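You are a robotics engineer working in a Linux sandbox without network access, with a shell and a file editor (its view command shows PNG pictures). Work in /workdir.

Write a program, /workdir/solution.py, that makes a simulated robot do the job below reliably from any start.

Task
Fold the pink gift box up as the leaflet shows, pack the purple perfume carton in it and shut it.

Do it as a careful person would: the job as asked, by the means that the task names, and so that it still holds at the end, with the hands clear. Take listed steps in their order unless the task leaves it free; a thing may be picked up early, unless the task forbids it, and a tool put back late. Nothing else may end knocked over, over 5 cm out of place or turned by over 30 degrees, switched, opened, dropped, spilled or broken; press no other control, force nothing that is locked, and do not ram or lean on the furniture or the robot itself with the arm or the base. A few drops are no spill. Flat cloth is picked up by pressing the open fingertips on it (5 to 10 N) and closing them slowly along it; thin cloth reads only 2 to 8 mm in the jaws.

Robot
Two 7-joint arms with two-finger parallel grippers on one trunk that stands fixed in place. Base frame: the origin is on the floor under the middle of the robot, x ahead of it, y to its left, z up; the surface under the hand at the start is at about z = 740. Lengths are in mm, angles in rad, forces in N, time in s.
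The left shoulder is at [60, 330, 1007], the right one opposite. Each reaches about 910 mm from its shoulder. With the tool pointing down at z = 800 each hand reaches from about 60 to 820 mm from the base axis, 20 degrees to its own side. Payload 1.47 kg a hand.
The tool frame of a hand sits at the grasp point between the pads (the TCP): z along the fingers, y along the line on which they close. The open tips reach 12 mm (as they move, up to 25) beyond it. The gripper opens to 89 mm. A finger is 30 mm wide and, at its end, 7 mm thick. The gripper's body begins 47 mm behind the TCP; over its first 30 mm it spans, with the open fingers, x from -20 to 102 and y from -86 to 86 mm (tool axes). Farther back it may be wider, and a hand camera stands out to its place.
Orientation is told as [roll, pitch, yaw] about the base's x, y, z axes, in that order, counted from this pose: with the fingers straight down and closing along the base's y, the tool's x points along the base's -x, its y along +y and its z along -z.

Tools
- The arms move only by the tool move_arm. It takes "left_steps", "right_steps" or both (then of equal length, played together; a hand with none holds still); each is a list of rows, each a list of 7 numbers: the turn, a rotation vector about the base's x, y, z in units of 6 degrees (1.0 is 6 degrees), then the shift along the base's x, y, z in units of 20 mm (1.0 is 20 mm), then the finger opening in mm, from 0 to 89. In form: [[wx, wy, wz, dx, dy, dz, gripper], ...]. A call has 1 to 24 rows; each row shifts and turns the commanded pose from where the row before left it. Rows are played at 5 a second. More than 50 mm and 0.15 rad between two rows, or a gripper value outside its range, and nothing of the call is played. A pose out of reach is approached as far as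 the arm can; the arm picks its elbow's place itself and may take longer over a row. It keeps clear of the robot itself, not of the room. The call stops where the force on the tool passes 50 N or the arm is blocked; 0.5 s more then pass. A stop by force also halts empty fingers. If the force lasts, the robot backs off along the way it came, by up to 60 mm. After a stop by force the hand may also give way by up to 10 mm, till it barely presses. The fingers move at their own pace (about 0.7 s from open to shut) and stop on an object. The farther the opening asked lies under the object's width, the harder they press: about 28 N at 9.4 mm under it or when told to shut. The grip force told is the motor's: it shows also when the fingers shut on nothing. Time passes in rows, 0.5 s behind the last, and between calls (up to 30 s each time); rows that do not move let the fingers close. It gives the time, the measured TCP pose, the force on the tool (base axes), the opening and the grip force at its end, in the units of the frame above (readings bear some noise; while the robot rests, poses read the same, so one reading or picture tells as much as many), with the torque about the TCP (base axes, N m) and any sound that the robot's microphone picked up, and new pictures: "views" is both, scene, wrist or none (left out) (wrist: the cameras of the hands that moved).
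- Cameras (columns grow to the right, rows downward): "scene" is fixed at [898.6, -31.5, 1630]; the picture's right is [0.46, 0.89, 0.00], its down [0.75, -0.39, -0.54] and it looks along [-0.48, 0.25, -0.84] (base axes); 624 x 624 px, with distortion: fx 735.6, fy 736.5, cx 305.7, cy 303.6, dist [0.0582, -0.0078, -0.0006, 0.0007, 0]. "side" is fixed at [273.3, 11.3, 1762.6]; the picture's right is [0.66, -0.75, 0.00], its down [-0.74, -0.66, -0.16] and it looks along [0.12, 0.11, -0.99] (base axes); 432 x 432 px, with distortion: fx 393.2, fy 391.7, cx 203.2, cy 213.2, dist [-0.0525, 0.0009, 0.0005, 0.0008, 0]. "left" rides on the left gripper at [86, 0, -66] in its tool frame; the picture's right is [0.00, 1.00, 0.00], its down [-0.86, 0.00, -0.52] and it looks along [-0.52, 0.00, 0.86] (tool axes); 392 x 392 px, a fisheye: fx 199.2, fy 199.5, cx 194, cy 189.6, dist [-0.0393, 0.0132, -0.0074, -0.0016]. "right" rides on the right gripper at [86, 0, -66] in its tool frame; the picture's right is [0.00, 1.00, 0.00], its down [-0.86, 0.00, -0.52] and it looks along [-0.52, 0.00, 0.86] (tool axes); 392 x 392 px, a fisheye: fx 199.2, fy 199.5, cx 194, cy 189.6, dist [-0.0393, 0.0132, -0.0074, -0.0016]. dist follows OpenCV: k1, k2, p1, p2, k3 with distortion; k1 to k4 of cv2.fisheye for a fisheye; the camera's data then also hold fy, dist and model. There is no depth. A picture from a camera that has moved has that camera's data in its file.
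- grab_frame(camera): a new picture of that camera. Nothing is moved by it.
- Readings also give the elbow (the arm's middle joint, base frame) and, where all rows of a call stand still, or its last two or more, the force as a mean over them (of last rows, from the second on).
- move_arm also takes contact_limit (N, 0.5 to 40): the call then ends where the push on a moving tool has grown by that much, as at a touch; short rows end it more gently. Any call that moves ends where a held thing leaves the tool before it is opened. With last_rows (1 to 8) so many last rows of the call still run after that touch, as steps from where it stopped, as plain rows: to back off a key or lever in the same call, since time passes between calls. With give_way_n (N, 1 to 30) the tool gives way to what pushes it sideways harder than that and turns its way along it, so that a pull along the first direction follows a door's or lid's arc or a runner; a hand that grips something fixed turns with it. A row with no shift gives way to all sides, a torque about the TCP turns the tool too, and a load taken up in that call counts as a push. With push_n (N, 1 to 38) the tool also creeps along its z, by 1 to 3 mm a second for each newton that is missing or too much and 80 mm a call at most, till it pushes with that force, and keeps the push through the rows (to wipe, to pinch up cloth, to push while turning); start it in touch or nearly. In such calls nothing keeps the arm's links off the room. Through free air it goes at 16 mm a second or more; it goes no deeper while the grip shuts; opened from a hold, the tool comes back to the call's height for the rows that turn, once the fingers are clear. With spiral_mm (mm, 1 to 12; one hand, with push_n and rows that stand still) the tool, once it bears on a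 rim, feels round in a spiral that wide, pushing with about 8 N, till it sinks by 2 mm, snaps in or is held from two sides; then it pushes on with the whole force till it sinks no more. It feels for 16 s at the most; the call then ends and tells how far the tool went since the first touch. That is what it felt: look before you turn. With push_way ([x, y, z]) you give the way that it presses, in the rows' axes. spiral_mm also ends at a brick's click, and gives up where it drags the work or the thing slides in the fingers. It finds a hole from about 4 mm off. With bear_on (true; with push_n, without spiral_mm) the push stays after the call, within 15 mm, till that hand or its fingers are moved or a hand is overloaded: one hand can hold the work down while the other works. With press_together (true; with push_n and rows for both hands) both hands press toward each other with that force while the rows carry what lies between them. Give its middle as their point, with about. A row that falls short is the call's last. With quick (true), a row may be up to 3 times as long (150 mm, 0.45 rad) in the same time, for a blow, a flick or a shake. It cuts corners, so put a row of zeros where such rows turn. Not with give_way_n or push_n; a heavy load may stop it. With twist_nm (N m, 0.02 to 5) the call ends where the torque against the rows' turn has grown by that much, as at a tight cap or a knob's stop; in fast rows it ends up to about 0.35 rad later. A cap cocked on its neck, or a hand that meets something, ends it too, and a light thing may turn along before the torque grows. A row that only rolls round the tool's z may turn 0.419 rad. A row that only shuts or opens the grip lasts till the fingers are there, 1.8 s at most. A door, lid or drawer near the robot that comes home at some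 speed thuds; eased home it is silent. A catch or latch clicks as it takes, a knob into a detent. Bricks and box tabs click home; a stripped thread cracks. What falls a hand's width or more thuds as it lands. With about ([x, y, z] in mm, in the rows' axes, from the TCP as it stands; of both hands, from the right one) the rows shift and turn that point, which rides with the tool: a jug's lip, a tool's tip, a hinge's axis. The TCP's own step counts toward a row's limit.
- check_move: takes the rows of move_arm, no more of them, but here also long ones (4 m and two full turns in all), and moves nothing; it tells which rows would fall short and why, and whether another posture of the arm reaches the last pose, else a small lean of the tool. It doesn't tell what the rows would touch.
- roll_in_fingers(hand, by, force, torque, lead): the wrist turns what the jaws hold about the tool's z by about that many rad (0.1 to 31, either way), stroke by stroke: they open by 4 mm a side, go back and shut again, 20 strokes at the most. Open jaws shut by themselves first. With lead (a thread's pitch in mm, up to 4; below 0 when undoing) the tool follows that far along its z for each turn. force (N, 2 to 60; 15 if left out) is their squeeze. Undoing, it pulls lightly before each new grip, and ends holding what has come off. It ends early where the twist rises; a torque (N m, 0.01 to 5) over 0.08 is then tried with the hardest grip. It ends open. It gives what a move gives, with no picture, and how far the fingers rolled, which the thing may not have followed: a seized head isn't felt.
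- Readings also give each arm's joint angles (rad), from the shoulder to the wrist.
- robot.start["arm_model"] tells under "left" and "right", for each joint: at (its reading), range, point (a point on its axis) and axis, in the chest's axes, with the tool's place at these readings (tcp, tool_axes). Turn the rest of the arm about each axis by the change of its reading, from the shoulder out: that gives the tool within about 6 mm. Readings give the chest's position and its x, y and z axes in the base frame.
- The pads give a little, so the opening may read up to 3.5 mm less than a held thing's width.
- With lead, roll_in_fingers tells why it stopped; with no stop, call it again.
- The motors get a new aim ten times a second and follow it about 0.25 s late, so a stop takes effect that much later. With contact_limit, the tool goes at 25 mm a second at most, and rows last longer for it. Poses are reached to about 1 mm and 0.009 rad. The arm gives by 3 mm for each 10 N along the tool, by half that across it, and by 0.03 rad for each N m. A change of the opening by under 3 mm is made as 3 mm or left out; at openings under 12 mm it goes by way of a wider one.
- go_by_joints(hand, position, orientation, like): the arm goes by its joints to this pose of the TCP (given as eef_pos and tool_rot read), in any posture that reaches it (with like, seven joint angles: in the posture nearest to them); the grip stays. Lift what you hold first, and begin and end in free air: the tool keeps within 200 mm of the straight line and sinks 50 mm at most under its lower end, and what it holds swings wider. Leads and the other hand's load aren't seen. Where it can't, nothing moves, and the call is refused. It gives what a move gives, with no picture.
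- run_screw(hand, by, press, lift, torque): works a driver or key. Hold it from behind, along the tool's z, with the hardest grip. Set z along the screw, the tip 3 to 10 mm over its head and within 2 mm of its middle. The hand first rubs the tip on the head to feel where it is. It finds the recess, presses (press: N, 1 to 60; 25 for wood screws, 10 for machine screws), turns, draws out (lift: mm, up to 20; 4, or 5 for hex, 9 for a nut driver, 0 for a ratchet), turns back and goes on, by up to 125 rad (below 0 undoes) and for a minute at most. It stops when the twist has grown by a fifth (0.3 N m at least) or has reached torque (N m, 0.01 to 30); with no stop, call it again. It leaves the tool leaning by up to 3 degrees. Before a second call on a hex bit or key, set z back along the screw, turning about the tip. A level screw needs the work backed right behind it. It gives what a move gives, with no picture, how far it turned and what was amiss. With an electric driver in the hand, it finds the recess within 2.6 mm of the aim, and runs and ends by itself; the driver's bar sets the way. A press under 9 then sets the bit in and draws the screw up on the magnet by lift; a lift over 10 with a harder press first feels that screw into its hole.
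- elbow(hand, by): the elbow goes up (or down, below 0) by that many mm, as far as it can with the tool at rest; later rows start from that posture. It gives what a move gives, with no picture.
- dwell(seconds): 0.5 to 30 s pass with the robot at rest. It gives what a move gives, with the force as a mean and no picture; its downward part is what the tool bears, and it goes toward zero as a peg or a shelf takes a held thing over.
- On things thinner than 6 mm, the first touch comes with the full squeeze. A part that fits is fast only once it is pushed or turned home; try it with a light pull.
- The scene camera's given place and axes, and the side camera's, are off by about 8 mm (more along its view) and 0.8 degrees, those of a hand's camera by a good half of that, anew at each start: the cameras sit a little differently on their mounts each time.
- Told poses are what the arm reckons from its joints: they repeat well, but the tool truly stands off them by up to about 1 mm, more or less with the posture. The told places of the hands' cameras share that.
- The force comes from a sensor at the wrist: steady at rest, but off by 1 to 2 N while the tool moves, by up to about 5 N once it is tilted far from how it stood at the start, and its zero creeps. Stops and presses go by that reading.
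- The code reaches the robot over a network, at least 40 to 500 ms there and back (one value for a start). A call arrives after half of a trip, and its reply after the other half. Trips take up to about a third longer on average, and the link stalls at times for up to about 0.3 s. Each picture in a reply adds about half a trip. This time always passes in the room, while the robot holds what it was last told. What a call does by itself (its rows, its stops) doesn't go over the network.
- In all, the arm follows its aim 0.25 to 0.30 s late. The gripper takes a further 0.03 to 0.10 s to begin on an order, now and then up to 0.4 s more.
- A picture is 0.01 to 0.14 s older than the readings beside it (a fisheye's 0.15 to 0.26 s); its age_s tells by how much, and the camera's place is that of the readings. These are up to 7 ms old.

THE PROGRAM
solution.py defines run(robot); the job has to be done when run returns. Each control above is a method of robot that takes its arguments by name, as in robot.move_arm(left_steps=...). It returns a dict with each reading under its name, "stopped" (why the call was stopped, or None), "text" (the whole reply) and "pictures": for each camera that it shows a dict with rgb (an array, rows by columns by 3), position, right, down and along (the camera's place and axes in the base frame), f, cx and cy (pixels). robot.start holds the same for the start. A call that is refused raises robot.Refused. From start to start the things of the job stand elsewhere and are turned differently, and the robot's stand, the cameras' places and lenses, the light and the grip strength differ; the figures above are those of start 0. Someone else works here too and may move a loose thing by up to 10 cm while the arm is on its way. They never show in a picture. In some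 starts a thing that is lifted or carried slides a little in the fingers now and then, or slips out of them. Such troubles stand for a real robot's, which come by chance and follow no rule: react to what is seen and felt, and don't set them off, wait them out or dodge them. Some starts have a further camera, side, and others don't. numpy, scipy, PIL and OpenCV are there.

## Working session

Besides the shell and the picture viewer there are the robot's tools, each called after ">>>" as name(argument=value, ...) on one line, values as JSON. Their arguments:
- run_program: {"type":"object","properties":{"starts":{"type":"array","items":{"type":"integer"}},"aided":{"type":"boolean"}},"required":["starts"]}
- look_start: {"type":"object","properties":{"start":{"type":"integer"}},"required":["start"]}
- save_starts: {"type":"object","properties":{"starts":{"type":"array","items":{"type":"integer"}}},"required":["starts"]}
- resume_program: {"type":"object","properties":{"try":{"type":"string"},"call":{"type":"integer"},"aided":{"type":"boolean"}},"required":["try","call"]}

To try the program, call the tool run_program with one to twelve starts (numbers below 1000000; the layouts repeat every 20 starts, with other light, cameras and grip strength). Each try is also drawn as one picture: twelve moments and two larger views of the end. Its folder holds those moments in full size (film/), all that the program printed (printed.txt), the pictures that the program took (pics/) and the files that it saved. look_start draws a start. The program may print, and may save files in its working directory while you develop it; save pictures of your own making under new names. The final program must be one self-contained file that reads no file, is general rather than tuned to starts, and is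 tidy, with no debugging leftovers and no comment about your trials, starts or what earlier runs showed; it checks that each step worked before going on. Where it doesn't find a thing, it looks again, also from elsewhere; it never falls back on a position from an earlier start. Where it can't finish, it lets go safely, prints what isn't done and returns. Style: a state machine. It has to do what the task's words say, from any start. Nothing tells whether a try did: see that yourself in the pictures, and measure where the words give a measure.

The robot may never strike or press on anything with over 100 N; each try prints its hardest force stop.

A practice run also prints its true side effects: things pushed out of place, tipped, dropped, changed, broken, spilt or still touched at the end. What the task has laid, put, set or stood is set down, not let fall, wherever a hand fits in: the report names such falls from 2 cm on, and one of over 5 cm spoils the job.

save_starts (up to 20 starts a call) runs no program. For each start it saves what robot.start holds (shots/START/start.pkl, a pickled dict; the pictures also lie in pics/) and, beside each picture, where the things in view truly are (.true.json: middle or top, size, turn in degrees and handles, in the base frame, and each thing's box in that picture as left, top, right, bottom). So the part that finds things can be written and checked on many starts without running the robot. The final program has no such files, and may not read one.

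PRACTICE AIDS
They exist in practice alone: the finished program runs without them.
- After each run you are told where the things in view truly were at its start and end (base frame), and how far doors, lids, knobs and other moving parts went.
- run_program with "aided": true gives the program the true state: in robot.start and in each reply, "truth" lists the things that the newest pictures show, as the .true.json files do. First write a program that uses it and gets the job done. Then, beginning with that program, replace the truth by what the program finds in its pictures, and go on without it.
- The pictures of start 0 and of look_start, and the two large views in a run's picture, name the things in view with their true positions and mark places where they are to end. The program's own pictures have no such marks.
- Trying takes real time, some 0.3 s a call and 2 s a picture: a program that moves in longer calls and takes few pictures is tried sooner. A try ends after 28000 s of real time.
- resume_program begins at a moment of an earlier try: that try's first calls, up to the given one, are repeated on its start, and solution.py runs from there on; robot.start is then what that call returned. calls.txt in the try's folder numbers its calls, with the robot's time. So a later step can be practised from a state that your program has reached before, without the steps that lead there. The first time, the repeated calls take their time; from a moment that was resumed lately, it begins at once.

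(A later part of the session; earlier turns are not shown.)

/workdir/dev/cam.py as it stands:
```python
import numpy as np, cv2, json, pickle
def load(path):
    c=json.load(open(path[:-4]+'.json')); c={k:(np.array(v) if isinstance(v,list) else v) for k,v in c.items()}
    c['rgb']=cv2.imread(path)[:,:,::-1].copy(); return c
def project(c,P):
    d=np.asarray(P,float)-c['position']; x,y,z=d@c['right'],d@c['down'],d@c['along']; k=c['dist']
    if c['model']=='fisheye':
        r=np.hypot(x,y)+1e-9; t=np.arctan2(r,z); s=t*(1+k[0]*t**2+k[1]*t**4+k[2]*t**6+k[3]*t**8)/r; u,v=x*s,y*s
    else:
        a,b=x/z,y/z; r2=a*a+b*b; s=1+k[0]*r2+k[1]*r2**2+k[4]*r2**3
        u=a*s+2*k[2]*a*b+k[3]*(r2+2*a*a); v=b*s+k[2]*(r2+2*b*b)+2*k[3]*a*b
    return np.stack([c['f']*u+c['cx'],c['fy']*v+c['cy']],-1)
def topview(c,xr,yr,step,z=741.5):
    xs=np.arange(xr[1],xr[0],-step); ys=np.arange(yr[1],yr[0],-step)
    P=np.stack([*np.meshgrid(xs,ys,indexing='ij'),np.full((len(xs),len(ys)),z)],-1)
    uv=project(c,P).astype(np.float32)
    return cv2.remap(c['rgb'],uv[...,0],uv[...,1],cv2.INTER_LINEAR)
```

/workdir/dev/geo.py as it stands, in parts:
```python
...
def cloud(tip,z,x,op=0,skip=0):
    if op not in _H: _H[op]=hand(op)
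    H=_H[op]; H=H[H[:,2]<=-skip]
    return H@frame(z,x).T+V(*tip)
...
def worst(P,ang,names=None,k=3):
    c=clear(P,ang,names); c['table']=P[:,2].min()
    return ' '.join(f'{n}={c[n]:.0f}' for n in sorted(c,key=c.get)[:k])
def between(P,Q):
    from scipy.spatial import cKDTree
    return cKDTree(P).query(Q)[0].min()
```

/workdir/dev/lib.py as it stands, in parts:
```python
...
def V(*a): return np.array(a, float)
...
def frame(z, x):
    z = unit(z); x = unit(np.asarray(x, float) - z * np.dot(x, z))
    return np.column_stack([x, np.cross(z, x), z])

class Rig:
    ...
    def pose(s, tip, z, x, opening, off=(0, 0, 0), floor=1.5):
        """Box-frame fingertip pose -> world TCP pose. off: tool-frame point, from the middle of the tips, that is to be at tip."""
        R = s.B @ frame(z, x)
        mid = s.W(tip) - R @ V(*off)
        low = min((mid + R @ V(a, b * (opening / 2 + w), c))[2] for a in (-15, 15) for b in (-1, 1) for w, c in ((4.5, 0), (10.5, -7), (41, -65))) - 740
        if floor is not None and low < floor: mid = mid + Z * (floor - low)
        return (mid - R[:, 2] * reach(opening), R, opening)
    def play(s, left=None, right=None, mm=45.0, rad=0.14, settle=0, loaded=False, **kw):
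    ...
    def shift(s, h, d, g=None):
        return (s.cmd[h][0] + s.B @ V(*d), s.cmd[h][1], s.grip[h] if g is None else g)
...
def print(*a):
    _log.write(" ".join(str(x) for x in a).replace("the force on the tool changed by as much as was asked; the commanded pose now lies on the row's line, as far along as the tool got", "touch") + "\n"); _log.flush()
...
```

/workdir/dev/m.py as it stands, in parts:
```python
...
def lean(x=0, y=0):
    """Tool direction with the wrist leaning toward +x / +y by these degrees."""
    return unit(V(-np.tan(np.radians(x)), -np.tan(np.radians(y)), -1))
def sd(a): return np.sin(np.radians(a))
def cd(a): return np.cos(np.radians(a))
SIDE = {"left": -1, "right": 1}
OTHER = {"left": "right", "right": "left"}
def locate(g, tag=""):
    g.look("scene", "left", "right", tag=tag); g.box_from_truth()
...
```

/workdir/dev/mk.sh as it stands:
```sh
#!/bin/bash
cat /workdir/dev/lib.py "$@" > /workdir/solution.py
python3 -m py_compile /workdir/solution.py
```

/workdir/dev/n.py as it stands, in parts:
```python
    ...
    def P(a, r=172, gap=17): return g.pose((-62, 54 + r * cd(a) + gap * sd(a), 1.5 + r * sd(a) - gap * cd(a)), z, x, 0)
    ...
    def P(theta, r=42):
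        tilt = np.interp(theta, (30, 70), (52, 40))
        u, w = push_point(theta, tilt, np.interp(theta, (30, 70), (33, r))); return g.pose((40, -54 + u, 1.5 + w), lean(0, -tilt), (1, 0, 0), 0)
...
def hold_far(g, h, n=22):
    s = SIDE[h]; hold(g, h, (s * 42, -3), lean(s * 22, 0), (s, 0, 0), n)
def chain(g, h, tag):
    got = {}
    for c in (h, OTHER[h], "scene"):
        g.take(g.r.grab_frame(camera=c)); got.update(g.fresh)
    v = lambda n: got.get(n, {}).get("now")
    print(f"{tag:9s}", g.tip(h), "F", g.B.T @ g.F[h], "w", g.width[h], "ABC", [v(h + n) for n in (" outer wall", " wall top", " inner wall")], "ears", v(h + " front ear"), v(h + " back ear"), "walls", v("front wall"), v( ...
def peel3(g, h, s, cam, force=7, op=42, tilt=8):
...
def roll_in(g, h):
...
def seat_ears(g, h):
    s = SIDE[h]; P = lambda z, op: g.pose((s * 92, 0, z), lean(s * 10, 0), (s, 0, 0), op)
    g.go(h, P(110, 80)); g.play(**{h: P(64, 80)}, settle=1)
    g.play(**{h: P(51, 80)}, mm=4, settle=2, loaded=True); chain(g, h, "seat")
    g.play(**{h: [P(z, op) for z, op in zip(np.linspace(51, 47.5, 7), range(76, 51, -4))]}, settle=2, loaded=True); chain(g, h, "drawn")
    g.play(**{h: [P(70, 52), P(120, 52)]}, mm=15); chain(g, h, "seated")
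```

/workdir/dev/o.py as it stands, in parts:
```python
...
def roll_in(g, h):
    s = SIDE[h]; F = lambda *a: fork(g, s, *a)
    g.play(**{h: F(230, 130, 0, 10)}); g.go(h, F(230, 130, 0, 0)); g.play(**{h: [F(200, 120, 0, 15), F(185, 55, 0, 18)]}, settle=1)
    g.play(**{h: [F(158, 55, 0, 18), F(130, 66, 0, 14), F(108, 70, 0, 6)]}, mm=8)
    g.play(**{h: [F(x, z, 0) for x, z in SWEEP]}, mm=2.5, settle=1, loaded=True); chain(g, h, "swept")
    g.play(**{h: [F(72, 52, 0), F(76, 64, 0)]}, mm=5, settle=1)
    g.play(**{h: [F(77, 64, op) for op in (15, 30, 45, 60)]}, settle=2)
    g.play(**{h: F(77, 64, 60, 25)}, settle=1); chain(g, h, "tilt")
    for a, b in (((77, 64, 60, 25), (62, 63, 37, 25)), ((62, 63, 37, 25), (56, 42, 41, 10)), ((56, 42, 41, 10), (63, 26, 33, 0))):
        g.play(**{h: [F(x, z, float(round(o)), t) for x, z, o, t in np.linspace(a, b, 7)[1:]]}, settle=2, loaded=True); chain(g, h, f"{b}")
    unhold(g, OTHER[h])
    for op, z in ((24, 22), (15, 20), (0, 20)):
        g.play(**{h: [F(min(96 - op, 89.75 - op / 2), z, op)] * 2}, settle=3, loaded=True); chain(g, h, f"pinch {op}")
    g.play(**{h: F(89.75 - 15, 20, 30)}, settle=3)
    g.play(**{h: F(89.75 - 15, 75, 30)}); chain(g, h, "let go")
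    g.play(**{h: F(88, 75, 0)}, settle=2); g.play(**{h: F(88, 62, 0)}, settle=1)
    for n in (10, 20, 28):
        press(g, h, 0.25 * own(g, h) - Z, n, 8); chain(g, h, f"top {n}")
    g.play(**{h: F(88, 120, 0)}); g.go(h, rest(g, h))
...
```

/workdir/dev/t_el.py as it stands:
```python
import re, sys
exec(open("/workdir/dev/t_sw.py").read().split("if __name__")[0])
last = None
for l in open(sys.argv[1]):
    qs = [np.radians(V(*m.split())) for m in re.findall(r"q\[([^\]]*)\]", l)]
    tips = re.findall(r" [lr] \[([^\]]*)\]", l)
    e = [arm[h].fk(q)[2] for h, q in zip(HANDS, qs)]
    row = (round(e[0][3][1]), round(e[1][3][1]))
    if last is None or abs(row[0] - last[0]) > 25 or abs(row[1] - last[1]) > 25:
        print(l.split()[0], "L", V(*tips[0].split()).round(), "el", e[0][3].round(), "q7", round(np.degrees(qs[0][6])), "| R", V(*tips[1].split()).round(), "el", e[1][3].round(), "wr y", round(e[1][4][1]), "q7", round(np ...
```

```bash
cd /workdir
cat >> dev/o.py <<'EOF'
def lift_side(g, h):
    s = SIDE[h]; P = lambda x, z, y=-37: g.pose((s * x, y, z), lean(0, -50), (s, 0, 0), 0)
    g.play(**{h: g.shift(h, (s * 20, 0, 60))}); g.go(h, P(215, 70, -80)); g.play(**{h: P(198, 14, -62)}, settle=2)
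    g.play(**{h: [P(198, 6, -60), P(198, 6, -46), P(196, 12)]}, mm=6, settle=1); chain(g, h, "under")
    g.play(**{h: [P(192, 22), P(178, 38), P(157, 52)]}, mm=8, settle=1); chain(g, h, "half")
    g.play(**{h: [P(127, 72), P(108, 76), P(98, 76)]}, mm=8, settle=1, loaded=True); chain(g, h, "up")
    g.play(**{h: [P(127, 72), P(170, 55), P(200, 70, -60), P(230, 130, -60)]}, mm=15); chain(g, h, "free")
def side(g, h, seat=True):
    hold_far(g, OTHER[h]); locate(g)
    if seat: seat_ears(g, h)
    if not any(peel3(g, h, SIDE[h], (0, 1, 0)) for _ in range(3)): return
    lift_side(g, h)
    if g.parts[h + " outer wall"]["now"] > 30: roll_in(g, h)
    locate(g, "side")
EOF
sed -i 's/g.play(\*\*{h: F(230, 130, 0, 10)}); g.go(h, F(230, 130, 0, 0)); g.play(\*\*{h: \[F(200, 120, 0, 15), F(185, 55, 0, 18)\]}, settle=1)/g.go(h, F(200, 130, 0, 0)); g.play(**{h: [F(185, 100, 0, 8), F(175, 55, 0, 10)]}, settle=1)/; s/F(158, 55, 0, 18), F(130, 66, 0, 14), F(108, 70, 0, 6)/F(152, 55, 0, 10), F(128, 66, 0, 8), F(108, 70, 0, 4)/' dev/o.py
cat > dev/r6.py <<'EOF'
def run(robot):
    g = Rig(robot); locate(g)
    side(g, "right", False)
EOF
dev/mk.sh dev/m.py dev/n.py dev/o.py dev/r6.py
```

```text
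(no output)
```

>>> resume_program(try="051_start3", call=369, aided=true)

```text
start 3: the program ran to its end; ended at 636 s after 46 calls; force stops 0; side effects: gift box is still touched; picture: runs/053_start3/film.png
truly, at the start (base frame, mm): pink gift box middle [475.0, 142.0, 741.0], turned -97.0 degrees; purple perfume carton middle [557.0, -112.0, 758.0], turned 21.0 degrees; pink gift box inside top [479.0, 142.0, 743.0], turned -97.0 degrees; pink gift box right inner wall middle [452.0, -36.0, 741.0], turned to 0.0 degrees (shut 90.0, open 0.0); pink gift box right wall top middle [456.0, -7.0, 741.0], turned to 0.0 degrees (shut 90.0, open 0.0); pink gift box right back ear middle [539.0, 19.0, 741.0], turned to 0.0 degrees (shut 90.0, open 0.0); pink gift box right outer wall middle [460.0, 23.0, 741.0], turned to -0.0 degrees (shut 90.0, open 0.0); pink gift box right lid wing middle [622.0, 21.0, 741.0], turned to 0.0 degrees (shut 90.0, open 0.0); pink gift box right front ear middle [382.0, 40.0, 741.0], turned to -0.0 degrees (shut 90.0, open 0.0); pink gift box left front ear middle [411.0, 265.0, 741.0], turned to -0.0 degrees (shut 90.0, open 0.0); pink gift box front wall middle [396.0, 152.0, 741.0], turned to 0.0 degrees (shut 90.0, open 0.0); pink gift box left outer wall middle [491.0, 261.0, 741.0], turned to -0.0 degrees (shut 90.0, open 0.0); pink gift box back wall middle [555.0, 132.0, 741.0], turned to -0.0 degrees (shut 90.0, open 0.0); pink gift box left wall top middle [494.0, 291.0, 741.0], turned to 0.0 degrees (shut 90.0, open 0.0); pink gift box left inner wall middle [498.0, 320.0, 741.0], turned to 0.0 degrees (shut 90.0, open 0.0); pink gift box lid middle [633.0, 122.0, 741.0], turned to -0.0 degrees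 (shut 90.0, open 0.0)
truly, at the end (base frame, mm): pink gift box middle [517.0, 141.0, 741.0], turned -82.0 degrees; purple perfume carton middle [466.0, -264.0, 758.0], turned 0.0 degrees; pink gift box inside top [521.0, 142.0, 743.0], turned -82.0 degrees; pink gift box left inner wall middle [505.0, 227.0, 768.0], turned to 85.7 degrees (shut 90.0, open 0.0); pink gift box left outer wall middle [504.0, 234.0, 768.0], turned to 89.5 degrees (shut 90.0, open 0.0); pink gift box left wall top middle [504.0, 231.0, 794.0], turned to 93.6 degrees (shut 90.0, open 0.0); pink gift box front wall middle [463.0, 134.0, 768.0], turned to 88.1 degrees (shut 90.0, open 0.0); pink gift box back wall middle [571.0, 149.0, 768.0], turned to 88.2 degrees (shut 90.0, open 0.0); pink gift box lid middle [578.0, 150.0, 847.0], turned to -4.8 degrees (shut 90.0, open 0.0); pink gift box left lid wing middle [564.0, 250.0, 848.0], turned to -1.4 degrees (shut 90.0, open 0.0); pink gift box right front ear middle [499.0, 46.0, 767.0], turned to 85.5 degrees (shut 90.0, open 0.0); pink gift box right back ear middle [561.0, 54.0, 767.0], turned to 84.2 degrees (shut 90.0, open 0.0); pink gift box right inner wall middle [541.0, -26.0, 777.0], turned to 28.5 degrees (shut 90.0, open 0.0); pink gift box right outer wall middle [534.0, 24.0, 749.0], turned to 16.3 degrees (shut 90.0, open 0.0); pink gift box tuck flap middle [587.0, 151.0, 921.0], turned to -0.0 degrees (shut 90.0, open 0.0); pink gift box right wall top middle [538.0, -5.0, 757.0], turned to 1.5 degrees (shut 90.0, open 0.0)
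truly, parts that move: pink gift box right inner wall turns from 90 (shut) to 0 (open) degrees: 0 at the start, 0 to 57.6 on the way, 28.5 at the end; pink gift box right wall top turns from 90 (shut) to 0 (open) degrees: 0 at the start, 0 to 15.2 on the way, 1.5 at the end; pink gift box right back ear turns from 90 (shut) to 0 (open) degrees: 0 at the start, 0 to 84.2 on the way, 84.2 at the end; pink gift box right outer wall turns from 90 (shut) to 0 (open) degrees: -0 at the start, -0 to 29.4 on the way, 16.3 at the end; pink gift box right lid wing turns from 90 (shut) to 0 (open) degrees: 0 at the start, 0 to 0.1 on the way, 0.1 at the end; pink gift box right front ear turns from 90 (shut) to 0 (open) degrees: -0 at the start, -0 to 85.5 on the way, 85.5 at the end; pink gift box left front ear turns from 90 (shut) to 0 (open) degrees: -0 at the start, -0 to 89.4 on the way, 89.4 at the end; pink gift box front wall turns from 90 (shut) to 0 (open) degrees: 0 at the start, 0 to 88.1 on the way, 88.1 at the end
```

```bash
cd /workdir; dev/lg; python3 dev/t_el.py /workdir/runs/053_start3/trace.txt | sed 's/\.//g; s/  */ /g; s/ L .*|//'
```

```text
/workdir/runs/053_start3/
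  >  FW=88 LIW=85 LLW=-1 LOW=90 LWT=95 lid=-5 RBE=84 RFE=86 box (array([511., 139.,   2.]), -86.0, 0)
hold           t=590 L tip[-42.   -4.4   8. ] F[ 0.6 -3.8 23.9] w0.0
  >  BW=88 FW=88 LIW=86 LLW=-1 LOW=90 LWT=94 lid=-5 RBE=84 RFE=86 box (array([0., 0., 1.]), -86.0, 0)
p1 [203.9   0.1   0.4] [ 7.  -1.6  3.8]
peeled    [198.7  -0.5  44.7] F [0.7 0.4 0.1] w 41.5 ABC [0.0, 1.6, 25.1] ears 85.5 84.1 walls 88.1 88.1 [0. 0. 1.]
under     [196.4 -38.1  11.8] F [ 1.9 -1.9 -0.9] w 0.0 ABC [2.7, None, 25.7] ears 85.5 84.0 walls 88.1 88.1 [-1.7  4.1  1. ]
half      [157.2 -36.   53.2] F [ 4.6 -1.9  1.3] w 0.0 ABC [29.4, 15.2, 57.6] ears 85.5 None walls 88.1 88.1 [-1.6  5.1  1. ]
up        [ 97.2 -36.1  75.6] F [ 0.8  0.2 -0.4] w 0.0 ABC [16.3, 1.5, 28.5] ears 85.5 84.2 walls 88.1 88.2 [-1.6  6.1  1. ]
free      [229.4 -59.9 129.1] F [ 0.7  0.4 -0.8] w 0.0 ABC [16.3, 1.5, 28.5] ears 85.5 84.2 walls 88.1 88.2 [-1.6  6.1  1. ]
  > side BW=88 FW=88 LIW=86 LLW=-1 LOW=90 LWT=94 lid=-5 RBE=84 RFE=86 RIW=28 ROW=16 RWT=2 box (array([-1.6,  6.1,  1. ]), -82.0, 0)
5813 R [220 -59 201] el [ 115 -302 1298] wr y -126 q7 -152
5855 R [220 -59 201] el [ 115 -302 1298] wr y -126 q7 -152
5867 R [220 -59 201] el [ 115 -302 1298] wr y -126 q7 -152
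5961 R [194 -1 64] el [ 206 -269 1259] wr y -126 q7 20
6310 R [ 97 -36 76] el [ 166 -240 1270] wr y -30 q7 -137
6349 R [229 -60 129] el [ 70 -315 1304] wr y -164 q7 -139
```

```bash
cd /workdir
cat >> dev/o.py <<'EOF'
def steer(g, h):
    s = SIDE[h]
    def pad(x, z, phi, op):
        n = V(-s * sd(phi), 0, cd(phi)); d = V(-s * cd(phi), 0, -sd(phi))
        return g.pose(V(s * x, -18, z) + n * op / 2 - d * 3.9, d * cd(15) + Y * sd(15), Y, op)
    def K(a, phi, op=8, r=24, off=4):
        return pad(93.2 + 59 * cd(a) + r * cd(phi) + off * sd(phi), 1.5 + 59 * sd(a) + r * sd(phi) - off * cd(phi), phi, op)
    g.play(**{h: pad(222, 25, 50, 42)}, settle=2)
    g.play(**{h: [pad(212, 6, 50, 42), pad(188, 6, 50, 42)]}, mm=8)
    g.play(**{h: K(10, 52, 42, off=1.5)}, mm=6); chain(g, h, "under")
    g.play(**{h: [K(10, 52, op, off=min(4, 1.5 + (42 - op) / 12)) for op in (34, 26, 18, 12, 8)]}, settle=2)
    for a0, a1 in ((10, 40), (40, 70), (70, 96)):
        g.play(**{h: [K(a, np.interp(a, (10, 50, 96), (52, 70, 88)), r=np.interp(a, (10, 96), (24, 29))) for a in np.linspace(a0, a1, 6)[1:]]}, settle=1, loaded=True); chain(g, h, f"steer {a1}")
    g.play(**{h: [K(a, np.interp(a, (50, 96), (76, 88)), r=30) for a in np.linspace(96, 50, 7)[1:]]})
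    g.play(**{h: K(50, 76, 30, r=30, off=15)}, settle=2); g.play(**{h: [K(50, 76, 30, r=75, off=15), pad(250, 130, 90, 30)]}); chain(g, h, "free")
def side(g, h, seat=True):
    hold_far(g, OTHER[h]); locate(g)
    if seat: seat_ears(g, h)
    if not any(peel3(g, h, SIDE[h], (0, 1, 0)) for _ in range(3)): return
    steer(g, h)
    if g.parts[h + " outer wall"]["now"] > 30: roll_in(g, h)
    locate(g, "side")
EOF
sed -i 's/g.go(h, F(200, 130, 0, 0)); g.play/g.go(h, F(240, 130, 0, 0)); g.play/' dev/o.py
dev/mk.sh dev/m.py dev/n.py dev/o.py dev/r6.py
```

```text
(no output)
```

>>> resume_program(try="051_start3", call=369, aided=true)

```text
start 3: the program ran to its end; ended at 702 s after 117 calls; force stops 0; side effects: gift box right side is still touched; gift box right inner is still touched; picture: runs/054_start3/film.png
truly, at the start (base frame, mm): pink gift box middle [475.0, 142.0, 741.0], turned -97.0 degrees; purple perfume carton middle [557.0, -112.0, 758.0], turned 21.0 degrees; pink gift box inside top [479.0, 142.0, 743.0], turned -97.0 degrees; pink gift box right inner wall middle [452.0, -36.0, 741.0], turned to 0.0 degrees (shut 90.0, open 0.0); pink gift box right wall top middle [456.0, -7.0, 741.0], turned to 0.0 degrees (shut 90.0, open 0.0); pink gift box right back ear middle [539.0, 19.0, 741.0], turned to 0.0 degrees (shut 90.0, open 0.0); pink gift box right outer wall middle [460.0, 23.0, 741.0], turned to -0.0 degrees (shut 90.0, open 0.0); pink gift box right lid wing middle [622.0, 21.0, 741.0], turned to 0.0 degrees (shut 90.0, open 0.0); pink gift box right front ear middle [382.0, 40.0, 741.0], turned to -0.0 degrees (shut 90.0, open 0.0); pink gift box left front ear middle [411.0, 265.0, 741.0], turned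 to -0.0 degrees (shut 90.0, open 0.0); pink gift box front wall middle [396.0, 152.0, 741.0], turned to 0.0 degrees (shut 90.0, open 0.0); pink gift box left outer wall middle [491.0, 261.0, 741.0], turned to -0.0 degrees (shut 90.0, open 0.0); pink gift box back wall middle [555.0, 132.0, 741.0], turned to -0.0 degrees (shut 90.0, open 0.0); pink gift box left wall top middle [494.0, 291.0, 741.0], turned to 0.0 degrees (shut 90.0, open 0.0); pink gift box left inner wall middle [498.0, 320.0, 741.0], turned to 0.0 degrees (shut 90.0, open 0.0); pink gift box lid middle [633.0, 122.0, 741.0], turned to -0.0 degrees (shut 90.0, open 0.0)
truly, at the end (base frame, mm): pink gift box middle [461.0, 6.0, 913.0], turned -86.0 degrees; purple perfume carton middle [466.0, -264.0, 758.0], turned 0.0 degrees; pink gift box inside top [465.0, 6.0, 915.0], turned -86.0 degrees; pink gift box right wall top middle [468.0, -84.0, 967.0], turned to 72.8 degrees (shut 90.0, open 0.0); pink gift box right inner wall middle [468.0, -81.0, 942.0], turned to 107.4 degrees (shut 90.0, open 0.0); pink gift box right outer wall middle [468.0, -87.0, 940.0], turned to 89.9 degrees (shut 90.0, open 0.0); pink gift box right front ear middle [437.0, -86.0, 939.0], turned to 89.5 degrees (shut 90.0, open 0.0); pink gift box right lid wing middle [531.0, -91.0, 1018.0], turned to 0.1 degrees (shut 90.0, open 0.0); pink gift box front wall middle [407.0, 2.0, 940.0], turned to 88.2 degrees (shut 90.0, open 0.0); pink gift box back wall middle [516.0, 10.0, 939.0], turned to 88.2 degrees (shut 90.0, open 0.0); pink gift box lid middle [524.0, 10.0, 1018.0], turned to -4.7 degrees (shut 90.0, open 0.0); pink gift box tuck flap middle [533.0, 11.0, 1092.0], turned to -0.0 degrees (shut 90.0, open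 0.0); pink gift box left inner wall middle [455.0, 92.0, 940.0], turned to 85.7 degrees (shut 90.0, open 0.0); pink gift box left wall top middle [455.0, 96.0, 966.0], turned to 93.5 degrees (shut 90.0, open 0.0); pink gift box left back ear middle [486.0, 98.0, 939.0], turned to 89.4 degrees (shut 90.0, open 0.0); pink gift box left outer wall middle [455.0, 99.0, 940.0], turned to 89.5 degrees (shut 90.0, open 0.0)
truly, parts that move: pink gift box right inner wall turns from 90 (shut) to 0 (open) degrees: 0 at the start, 0 to 107.4 on the way, 107.4 at the end; pink gift box right wall top turns from 90 (shut) to 0 (open) degrees: 0 at the start, 0 to 98.5 on the way, 72.8 at the end; pink gift box right back ear turns from 90 (shut) to 0 (open) degrees: 0 at the start, 0 to 89.3 on the way, 89 at the end; pink gift box right outer wall turns from 90 (shut) to 0 (open) degrees: -0 at the start, -0 to 89.9 on the way, 89.9 at the end; pink gift box right lid wing turns from 90 (shut) to 0 (open) degrees: 0 at the start, 0 to 0.1 on the way, 0.1 at the end; pink gift box right front ear turns from 90 (shut) to 0 (open) degrees: -0 at the start, -0 to 89.5 on the way, 89.5 at the end; pink gift box left front ear turns from 90 (shut) to 0 (open) degrees: -0 at the start, -0 to 89.4 on the way, 89.4 at the end; pink gift box front wall turns from 90 (shut) to 0 (open) degrees: 0 at the start, 0 to 88.2 on the way, 88.2 at the end
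```

```bash
cd /workdir; dev/lg; python3 dev/t_el.py /workdir/runs/054_start3/trace.txt | sed 's/\.//g; s/  */ /g; s/ L .*|//'
```

```text
/workdir/runs/054_start3/
  >  FW=88 LIW=85 LLW=-1 LOW=90 LWT=95 lid=-5 RBE=84 RFE=86 box (array([511., 139.,   2.]), -86.0, 0)
hold           t=590 L tip[-41.7  -4.1   8.1] F[ 0.7 -2.4 22.9] w0.0
  >  BW=88 FW=88 LIW=86 LLW=-1 LOW=90 LWT=94 lid=-5 RBE=84 RFE=86 box (array([0., 0., 1.]), -86.0, 0)
p1 [204.2  -0.2   0.6] [ 7.7 -1.6  4.2]
peeled    [198.7   0.2  44.8] F [0.7 0.4 0.1] w 41.5 ABC [-0.0, 1.8, 25.0] ears 85.5 84.1 walls 88.1 88.1 [0. 0. 1.]
under     [153.5 -18.1  45.8] F [ 1.5  0.4 -0.9] w 42.0 ABC [9.0, 7.2, 36.0] ears 85.5 84.1 walls 88.1 88.1 [0. 0. 1.]
steer 40  [150.9 -18.2  66.4] F [ 1.8  0.2 -0.8] w 7.9 ABC [30.1, None, 37.5] ears 85.5 84.0 walls 88.1 88.1 [0. 0. 1.]
steer 70  [120.4 -17.7  87.9] F [ 2.4 -0.8  0.2] w 8.8 ABC [56.2, None, 32.4] ears 85.7 85.7 walls 88.1 88.1 [0. 0. 1.]
steer 96  [ 88.9 -17.8  94.2] F [ 2.3 -1.2  2.9] w 10.3 ABC [79.7, 4.5, 25.2] ears 88.4 None walls 88.1 88.1 [0. 0. 1.]
   STOPPED: stopped in row 5 (right hand): the held thing left the tool; the commanded pose is now the measured one
free      [233.9 -17.7 133.2] F [ 0.4  0.6 -0.1] w 30.0 ABC [38.4, 2.9, 25.5] ears 85.7 84.2 walls 88.1 88.1 [0. 0. 1.]
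swept     [69.2  0.8 44.5] F [-0.1  0.   3. ] w 0.0 ABC [85.8, 83.5, 47.0] ears 89.0 None walls 88.1 88.1 [0. 0. 1.]
tilt      [104.4   0.5  50.9] F [0.7 0.4 0.9] w 60.0 ABC [63.4, 65.6, 37.2] ears 86.6 None walls 88.1 88.1 [0. 0. 1.]
(62, 63, 37, 25) [78.5 -0.3 55.3] F [ 1.4 -0.6  1.1] w 35.2 ABC [88.9, 53.5, 30.7] ears 89.4 None walls 88.1 88.1 [0. 0. 1.]
(56, 42, 41, 10) [76.9 -0.  39.2] F [0.5 0.4 1. ] w 41.2 ABC [86.2, 75.3, 41.3] ears 89.1 None walls 88.1 88.1 [0. 0. 1.]
(63, 26, 33, 0) [79.7 -0.8 26.5] F [0.5 0.6 0.9] w 32.9 ABC [88.4, 93.6, 47.4] ears 89.3 None walls 88.1 88.1 [0. 0. 1.]
pinch 24  [84.3  0.3 23.1] F [-0.9  0.3  2.4] w 23.2 ABC [89.3, 98.5, 57.0] ears 89.4 None walls 88.2 88.2 [0.1 1.  1. ]
pinch 15  [86.8 -0.3 22.2] F [-1.2  0.6  3.3] w 18.4 ABC [88.7, 86.5, 78.2] ears 89.4 None walls 88.2 88.2 [0. 0. 1.]
pinch 0   [87.7  0.1 22.3] F [-0.2 -0.8  5.4] w 16.3 ABC [88.8, 80.4, 87.5] ears 89.4 None walls 88.2 88.2 [0. 0. 1.]
let go    [90.2 -0.4 74. ] F [ 0.8 -0.2 -0.5] w 30.0 ABC [86.1, 74.1, 67.0] ears 89.1 None walls 88.2 88.2 [18.  -0.3 27. ]
top 10    [92.1 -5.5 33.7] F [0.7 0.6 0.7] w 14.8 ABC [88.9, 78.7, 90.1] ears 89.4 None walls 88.2 88.2 [ 4.8 -3.3  5. ]
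top 20    [92.8 -6.3 28.2] F [ 3.6 -2.7 22.3] w 14.4 ABC [89.4, 76.5, 93.0] ears 89.4 None walls 88.2 88.2 [ 4.7 -4.3  1. ]
top 28    [92.7 -6.2 28.1] F [ 4.5 -4.9 29.6] w 14.4 ABC [89.7, 75.9, 93.7] ears 89.5 None walls 88.2 88.2 [ 4.7 -4.3  1. ]
  > side BW=88 FW=88 LBE=89 LIW=86 LOW=90 LWT=94 lid=-5 RFE=90 RIW=107 ROW=90 RWT=73 box (array([129.2, -59.2, 173. ]), -86.0, 1)
5812 R [220 -59 201] el [ 115 -302 1298] wr y -126 q7 -152
5855 R [220 -59 201] el [ 115 -302 1298] wr y -126 q7 -152
5867 R [220 -59 201] el [ 115 -302 1298] wr y -126 q7 -152
5961 R [194 0 64] el [ 206 -269 1259] wr y -125 q7 19
6133 R [208 -18 41] el [ 216 -349 1260] wr y -189 q7 -57
6215 R [151 -18 66] el [ 180 -283 1275] wr y -117 q7 -7
6238 R [120 -18 88] el [ 160 -252 1276] wr y -82 q7 32
6260 R [ 89 -18 94] el [ 164 -223 1264] wr y -27 q7 48
6279 R [126 -18 87] el [ 159 -251 1276] wr y -82 q7 34
6311 R [234 -18 133] el [ 118 -295 1297] wr y -144 q7 33
6393 R [176 0 55] el [ 210 -268 1257] wr y -113 q7 -161
6420 R [108 -0 71] el [ 220 -232 1238] wr y -36 q7 -145
6474 R [70 1 47] el [ 234 -204 1213] wr y 10 q7 -139
6542 R [104 0 51] el [ 237 -276 1240] wr y -90 q7 -172
6600 R [77 -0 39] el [ 241 -231 1222] wr y -28 q7 -147
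6645 R [80 -0 26] el [ 243 -205 1206] wr y 5 q7 -139
6717 R [80 -0 26] el [ 240 -207 1210] wr y 4 q7 -139
6765 R [80 -0 26] el [ 240 -207 1210] wr y 4 q7 -139
7015 R [220 -60 200] el [ 109 -301 1299] wr y -120 q7 -153
```

```bash
cd /workdir
python3 - <<'EOF'
s=open('dev/o.py').read()
s=s.replace("((56, 42, 41, 10), (63, 26, 33, 0))):","((56, 42, 41, 10), (56, 25, 41, 0)), ((56, 25, 41, 0), (64, 13, 32, 0))):")
s=s.replace("""    for op, z in ((24, 22), (15, 20), (0, 20)):
        g.play(**{h: [F(min(96 - op, 89.75 - op / 2), z, op)] * 2}, settle=3, loaded=True); chain(g, h, f"pinch {op}")
    g.play(**{h: F(89.75 - 15, 20, 30)}, settle=3)
""","""    for op, z in ((24, 10), (15, 10), (0, 10)):
        g.play(**{h: [F(min(96 - op, 89.75 - op / 2), z, op)] * 2}, settle=3, loaded=True); chain(g, h, f"pinch {op}")
    if g.width[h] > 11: return
    g.play(**{h: F(89.75 - 15, 10, 30)}, settle=3)
""")
open('dev/o.py','w').write(s)
EOF
dev/mk.sh dev/m.py dev/n.py dev/o.py dev/r6.py
```

```text
(no output)
```

>>> resume_program(try="051_start3", call=369, aided=true)

```text
start 3: the program ran to its end; ended at 709 s after 122 calls; force stops 0; side effects: none; picture: runs/055_start3/film.png
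truly, at the start (base frame, mm): pink gift box middle [475.0, 142.0, 741.0], turned -97.0 degrees; purple perfume carton middle [557.0, -112.0, 758.0], turned 21.0 degrees; pink gift box inside top [479.0, 142.0, 743.0], turned -97.0 degrees; pink gift box right inner wall middle [452.0, -36.0, 741.0], turned to 0.0 degrees (shut 90.0, open 0.0); pink gift box right wall top middle [456.0, -7.0, 741.0], turned to 0.0 degrees (shut 90.0, open 0.0); pink gift box right back ear middle [539.0, 19.0, 741.0], turned to 0.0 degrees (shut 90.0, open 0.0); pink gift box right outer wall middle [460.0, 23.0, 741.0], turned to -0.0 degrees (shut 90.0, open 0.0); pink gift box right lid wing middle [622.0, 21.0, 741.0], turned to 0.0 degrees (shut 90.0, open 0.0); pink gift box right front ear middle [382.0, 40.0, 741.0], turned to -0.0 degrees (shut 90.0, open 0.0); pink gift box left front ear middle [411.0, 265.0, 741.0], turned to -0.0 degrees (shut 90.0, open 0.0); pink gift box front wall middle [396.0, 152.0, 741.0], turned to 0.0 degrees (shut 90.0, open 0.0); pink gift box left outer wall middle [491.0, 261.0, 741.0], turned to -0.0 degrees (shut 90.0, open 0.0); pink gift box back wall middle [555.0, 132.0, 741.0], turned to -0.0 degrees (shut 90.0, open 0.0); pink gift box left wall top middle [494.0, 291.0, 741.0], turned to 0.0 degrees (shut 90.0, open 0.0); pink gift box left inner wall middle [498.0, 320.0, 741.0], turned to 0.0 degrees (shut 90.0, open 0.0); pink gift box lid middle [633.0, 122.0, 741.0], turned to -0.0 degrees (shut 90.0, open 0.0)
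truly, at the end (base frame, mm): pink gift box middle [511.0, 139.0, 741.0], turned -86.0 degrees; purple perfume carton middle [466.0, -264.0, 758.0], turned 0.0 degrees; pink gift box inside top [515.0, 139.0, 743.0], turned -86.0 degrees; pink gift box left lid wing middle [564.0, 244.0, 848.0], turned to -1.4 degrees (shut 90.0, open 0.0); pink gift box right lid wing middle [578.0, 42.0, 848.0], turned to 0.1 degrees (shut 90.0, open 0.0); pink gift box left wall top middle [505.0, 229.0, 794.0], turned to 93.5 degrees (shut 90.0, open 0.0); pink gift box right wall top middle [518.0, 49.0, 794.0], turned to 93.0 degrees (shut 90.0, open 0.0); pink gift box right front ear middle [487.0, 47.0, 767.0], turned to 89.5 degrees (shut 90.0, open 0.0); pink gift box left outer wall middle [505.0, 232.0, 768.0], turned to 89.5 degrees (shut 90.0, open 0.0); pink gift box right outer wall middle [518.0, 45.0, 768.0], turned to 89.5 degrees (shut 90.0, open 0.0); pink gift box left inner wall middle [505.0, 225.0, 768.0], turned to 85.7 degrees (shut 90.0, open 0.0); pink gift box right inner wall middle [517.0, 53.0, 768.0], turned to 86.2 degrees (shut 90.0, open 0.0); pink gift box tuck flap middle [578.0, 143.0, 922.0], turned to -0.0 degrees (shut 90.0, open 0.0); pink gift box lid middle [571.0, 143.0, 847.0], turned to -4.8 degrees (shut 90.0, open 0.0); pink gift box front wall middle [457.0, 135.0, 768.0], turned to 89.3 degrees (shut 90.0, open 0.0); pink gift box back wall middle [566.0, 143.0, 768.0], turned to 89.3 degrees (shut 90.0, open 0.0)
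truly, parts that move: pink gift box right inner wall turns from 90 (shut) to 0 (open) degrees: 0 at the start, 0 to 99.7 on the way, 86.2 at the end; pink gift box right wall top turns from 90 (shut) to 0 (open) degrees: 0 at the start, -1.4 to 98.2 on the way, 93 at the end; pink gift box right back ear turns from 90 (shut) to 0 (open) degrees: 0 at the start, 0 to 90.1 on the way, 89.5 at the end; pink gift box right outer wall turns from 90 (shut) to 0 (open) degrees: -0 at the start, -0 to 90.5 on the way, 89.5 at the end; pink gift box right lid wing turns from 90 (shut) to 0 (open) degrees: 0 at the start, 0 to 0.1 on the way, 0.1 at the end; pink gift box right front ear turns from 90 (shut) to 0 (open) degrees: -0 at the start, -0 to 90.1 on the way, 89.5 at the end; pink gift box left front ear turns from 90 (shut) to 0 (open) degrees: -0 at the start, -0 to 89.5 on the way, 89.5 at the end; pink gift box front wall turns from 90 (shut) to 0 (open) degrees: 0 at the start, 0 to 89.3 on the way, 89.3 at the end
```

```bash
cd /workdir; dev/lg | tail -17; tail -3 $(ls -d runs/*/ | tail -1)calls.txt
```

```text
   OFF right 4.7 0.004
swept     [69.6  1.4 47. ] F [0.2 0.7 3.7] w 0.0 ABC [89.0, 84.8, 42.2] ears 89.4 None walls 88.1 88.1 [0. 0. 1.]
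tilt      [102.8   0.   50.8] F [ 0.6 -0.1  1.1] w 60.0 ABC [68.5, 66.6, 32.5] ears 87.2 None walls 88.1 88.1 [0. 0. 1.]
(62, 63, 37, 25) [79.9  0.4 55.3] F [1.1 0.8 1.1] w 37.6 ABC [86.6, 57.9, 27.5] ears 89.1 None walls 88.1 88.1 [0. 0. 1.]
(56, 42, 41, 10) [77.7  0.8 39.1] F [0.7 0.8 1.2] w 40.8 ABC [88.5, 78.5, 37.4] ears 89.3 None walls 88.1 88.1 [0. 0. 1.]
(56, 25, 41, 0) [77.1  0.7 24.9] F [-0.5 -0.7  0.4] w 40.8 ABC [87.7, 91.9, 43.4] ears 89.2 None walls 88.1 88.1 [0. 0. 1.]
(64, 13, 32, 0) [80.6  0.7 13.1] F [-0.5  0.4  1.5] w 31.9 ABC [88.7, 98.2, 53.8] ears 89.4 None walls 88.2 88.2 [0.1 1.  1. ]
pinch 24  [84.5  0.9 10.2] F [ 0.7 -0.  -0.6] w 23.2 ABC [88.7, 89.4, 73.8] ears 89.4 None walls 88.2 88.2 [1.1 1.9 2. ]
   STOPPED: stopped in row 5 (right hand): the held thing left the tool; the commanded pose is now the measured one
pinch 15  [89.   0.1 10.2] F [ 0.5  0.4 -0.2] w 14.8 ABC [89.5, 79.9, 99.2] ears 89.5 None walls 88.2 88.2 [-0.9  1.1  1. ]
   HEARD heard: click, click
pinch 0   [90.2  0.4 10.4] F [ 1.3 -0.6  2.8] w 9.2 ABC [89.8, 80.8, 99.7] ears 89.5 None walls 88.8 88.8 [0.1 1.  2. ]
let go    [90.5 -0.2 75.3] F [ 0.5  0.3 -0.6] w 30.4 ABC [89.5, 80.8, 98.3] ears 89.5 None walls 89.0 88.9 [0. 0. 1.]
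top 10    [88.1 -1.  56.1] F [ 0.7 -0.6 11. ] w 0.0 ABC [90.3, 81.5, 97.7] ears 89.7 None walls 89.3 89.2 [0.1 1.  1. ]
top 20    [87.6 -0.9 54.9] F [ 2.4 -2.9 21.9] w 0.0 ABC [90.5, 92.7, 87.8] ears 90.0 None walls 89.3 89.3 [0.1 1.  1. ]
top 28    [87.5 -0.8 54.7] F [ 2.9 -3.2 29.8] w 0.0 ABC [90.5, 93.9, 86.5] ears 90.0 None walls 89.3 89.3 [0.1 1.  1. ]
  > side BW=89 FW=89 LFE=90 LIW=86 LLW=-1 LOW=90 LWT=94 lid=-5 RFE=90 RIW=86 ROW=90 RWT=93 box (array([0., 0., 1.]), -86.0, 0)
489 708.4 s grab_frame
490 708.6 s grab_frame
491 708.7 s grab_frame
```

```bash
cd /workdir
cat > dev/t_wing.py <<'EOF'
exec(open('/workdir/dev/geo.py').read())
TIP = np.array([(a, b, c) for a in (-15, 15) for b, c in ((-4.5, 0), (4.5, 0), (-10.5, -7), (10.5, -7))])
def wing_pose(s, w, lid=5, r=33, v=48, gap=0):
    up = V(0, sd(lid), cd(lid)); inw = V(0, -cd(lid), sd(lid))
    e = X * s * cd(w) + inw * sd(w); n = X * s * sd(w) - inw * cd(w)
    z = lean(s * np.interp(w, (0, 90, 180), (62, 62, 50)), np.interp(w, (0, 60, 120, 180), (20, 0, -30, -48)))
    x = V(s, 0, 0); C = TIP @ frame(z, x).T
    k = C[np.argsort(C @ n)[:2]].mean(0); k = k - n * (k @ n) + n * (C @ n).min()
    return V(s * 82, 54, 54.5) + up * v + e * r + n * (1.5 + gap) - k, z, x
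base = dict(front=90, back=90, lid=-5, LA=90, LB=90, LC=90, RA=90, RB=90, RC=90, Lfrontear=90, Rfrontear=90, Lbackear=90, Rbackear=90)
H = cloud((-25, -22, 6), lean(-20, -15), (0, -1, 0))
print("holder", worst(H[H[:, 2] > 12], {**base, "Lwing": 92}, k=4))
H2 = cloud((-20, -12, 6), lean(-20, -8), (-1, 0, 0))
print("holder2", worst(H2[H2[:, 2] > 12], {**base, "Lwing": 92}, k=4))
for w in (0, 30, 60, 90, 120, 150, 170, 180):
    p, z, x = wing_pose(1, w); P = cloud(p, z, x); A = {**base, "Rwing": w}
    print(w, p, worst(P, A, k=4), "| upper", worst(cloud(p, z, x, skip=12), A), "| hands", round(between(P, H)), round(between(P, H2)))
EOF
python3 dev/t_wing.py
```

```text
holder LC=-1 LB=-1 front=-1 Lfrontear=-1
holder2 Lwing=-1 front=-1 LA=4 LB=4
0 [104.6  73.  110.1] Rwing=-0 lid=19 tuck=35 RA=47 | upper Rwing=1 lid=28 tuck=37 | hands 137 124
30 [115.8  48.6  87.6] Rwing=-0 lid=25 table=29 RA=34 | upper Rwing=3 table=29 lid=38 | hands 129 129
60 [104.7  38.5  89.8] Rwing=-0 lid=20 RB=27 RA=27 | upper Rwing=8 lid=28 table=33 | hands 113 116
90 [90.7 28.7 92.5] Rwing=-0 RB=23 RA=23 lid=23 | upper Rwing=12 lid=28 RA=32 | hands 95 101
120 [74.3 28.7 88.9] Rwing=-0 lid=15 RC=20 RB=20 | upper Rwing=10 lid=20 RB=24 | hands 77 85
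150 [ 41.8  28.5 105.9] Rwing=0 lid=17 tuck=27 back=44 | upper Rwing=7 lid=20 tuck=27 | hands 52 48
170 [ 36.3  40.1 102.9] Rwing=0 lid=6 tuck=21 back=38 | upper Rwing=6 lid=10 tuck=21 | hands 54 44
180 [ 35.1  46.4 101.3] Rwing=0 lid=0 tuck=18 RB=36 | upper Rwing=5 lid=5 tuck=18 | hands 57 45
```

```bash
cd /workdir; python3 - <<'EOF'
import pickle,sys,numpy as np,cv2
sys.path.insert(0,'dev'); import cam
v=pickle.load(open('runs/013_start3/views.pkl','rb'))
print(type(v), len(v))
x=v[0] if isinstance(v,list) else list(v.values())[0]
print(type(x), x.keys() if hasattr(x,'keys') else [type(a) for a in x])
EOF
cat dev/tv.py; ls runs/013_start3
```

```text
<class 'list'> 10
<class 'tuple'> [<class 'str'>, <class 'dict'>, <class 'numpy.ndarray'>, <class 'numpy.ndarray'>]
import sys; sys.path.insert(0,'/workdir/dev')
from cam import *
import glob
ims=[]
for s in range(20):
    c=load(glob.glob(f'/workdir/shots/{s}/pics/*scene.png')[0])
    im=topview(c,(100,900),(-500,600),3.4).copy()
    for x in range(200,900,100): cv2.line(im,(0,int((900-x)/3.4)),(8,int((900-x)/3.4)),(255,255,0))
    for y in range(-400,600,200): cv2.line(im,(int((600-y)/3.4),228),(int((600-y)/3.4),236),(255,255,0))
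    cv2.putText(im,str(s),(12,18),0,0.6,(0,255,0),2); ims.append(im)
cv2.imwrite('/tmp/tv.jpg',np.vstack([np.hstack(ims[i:i+5]) for i in range(0,20,5)])[:,:,::-1])
calls.txt
film.png
log.txt
printed.txt
solution.py
views.pkl
```

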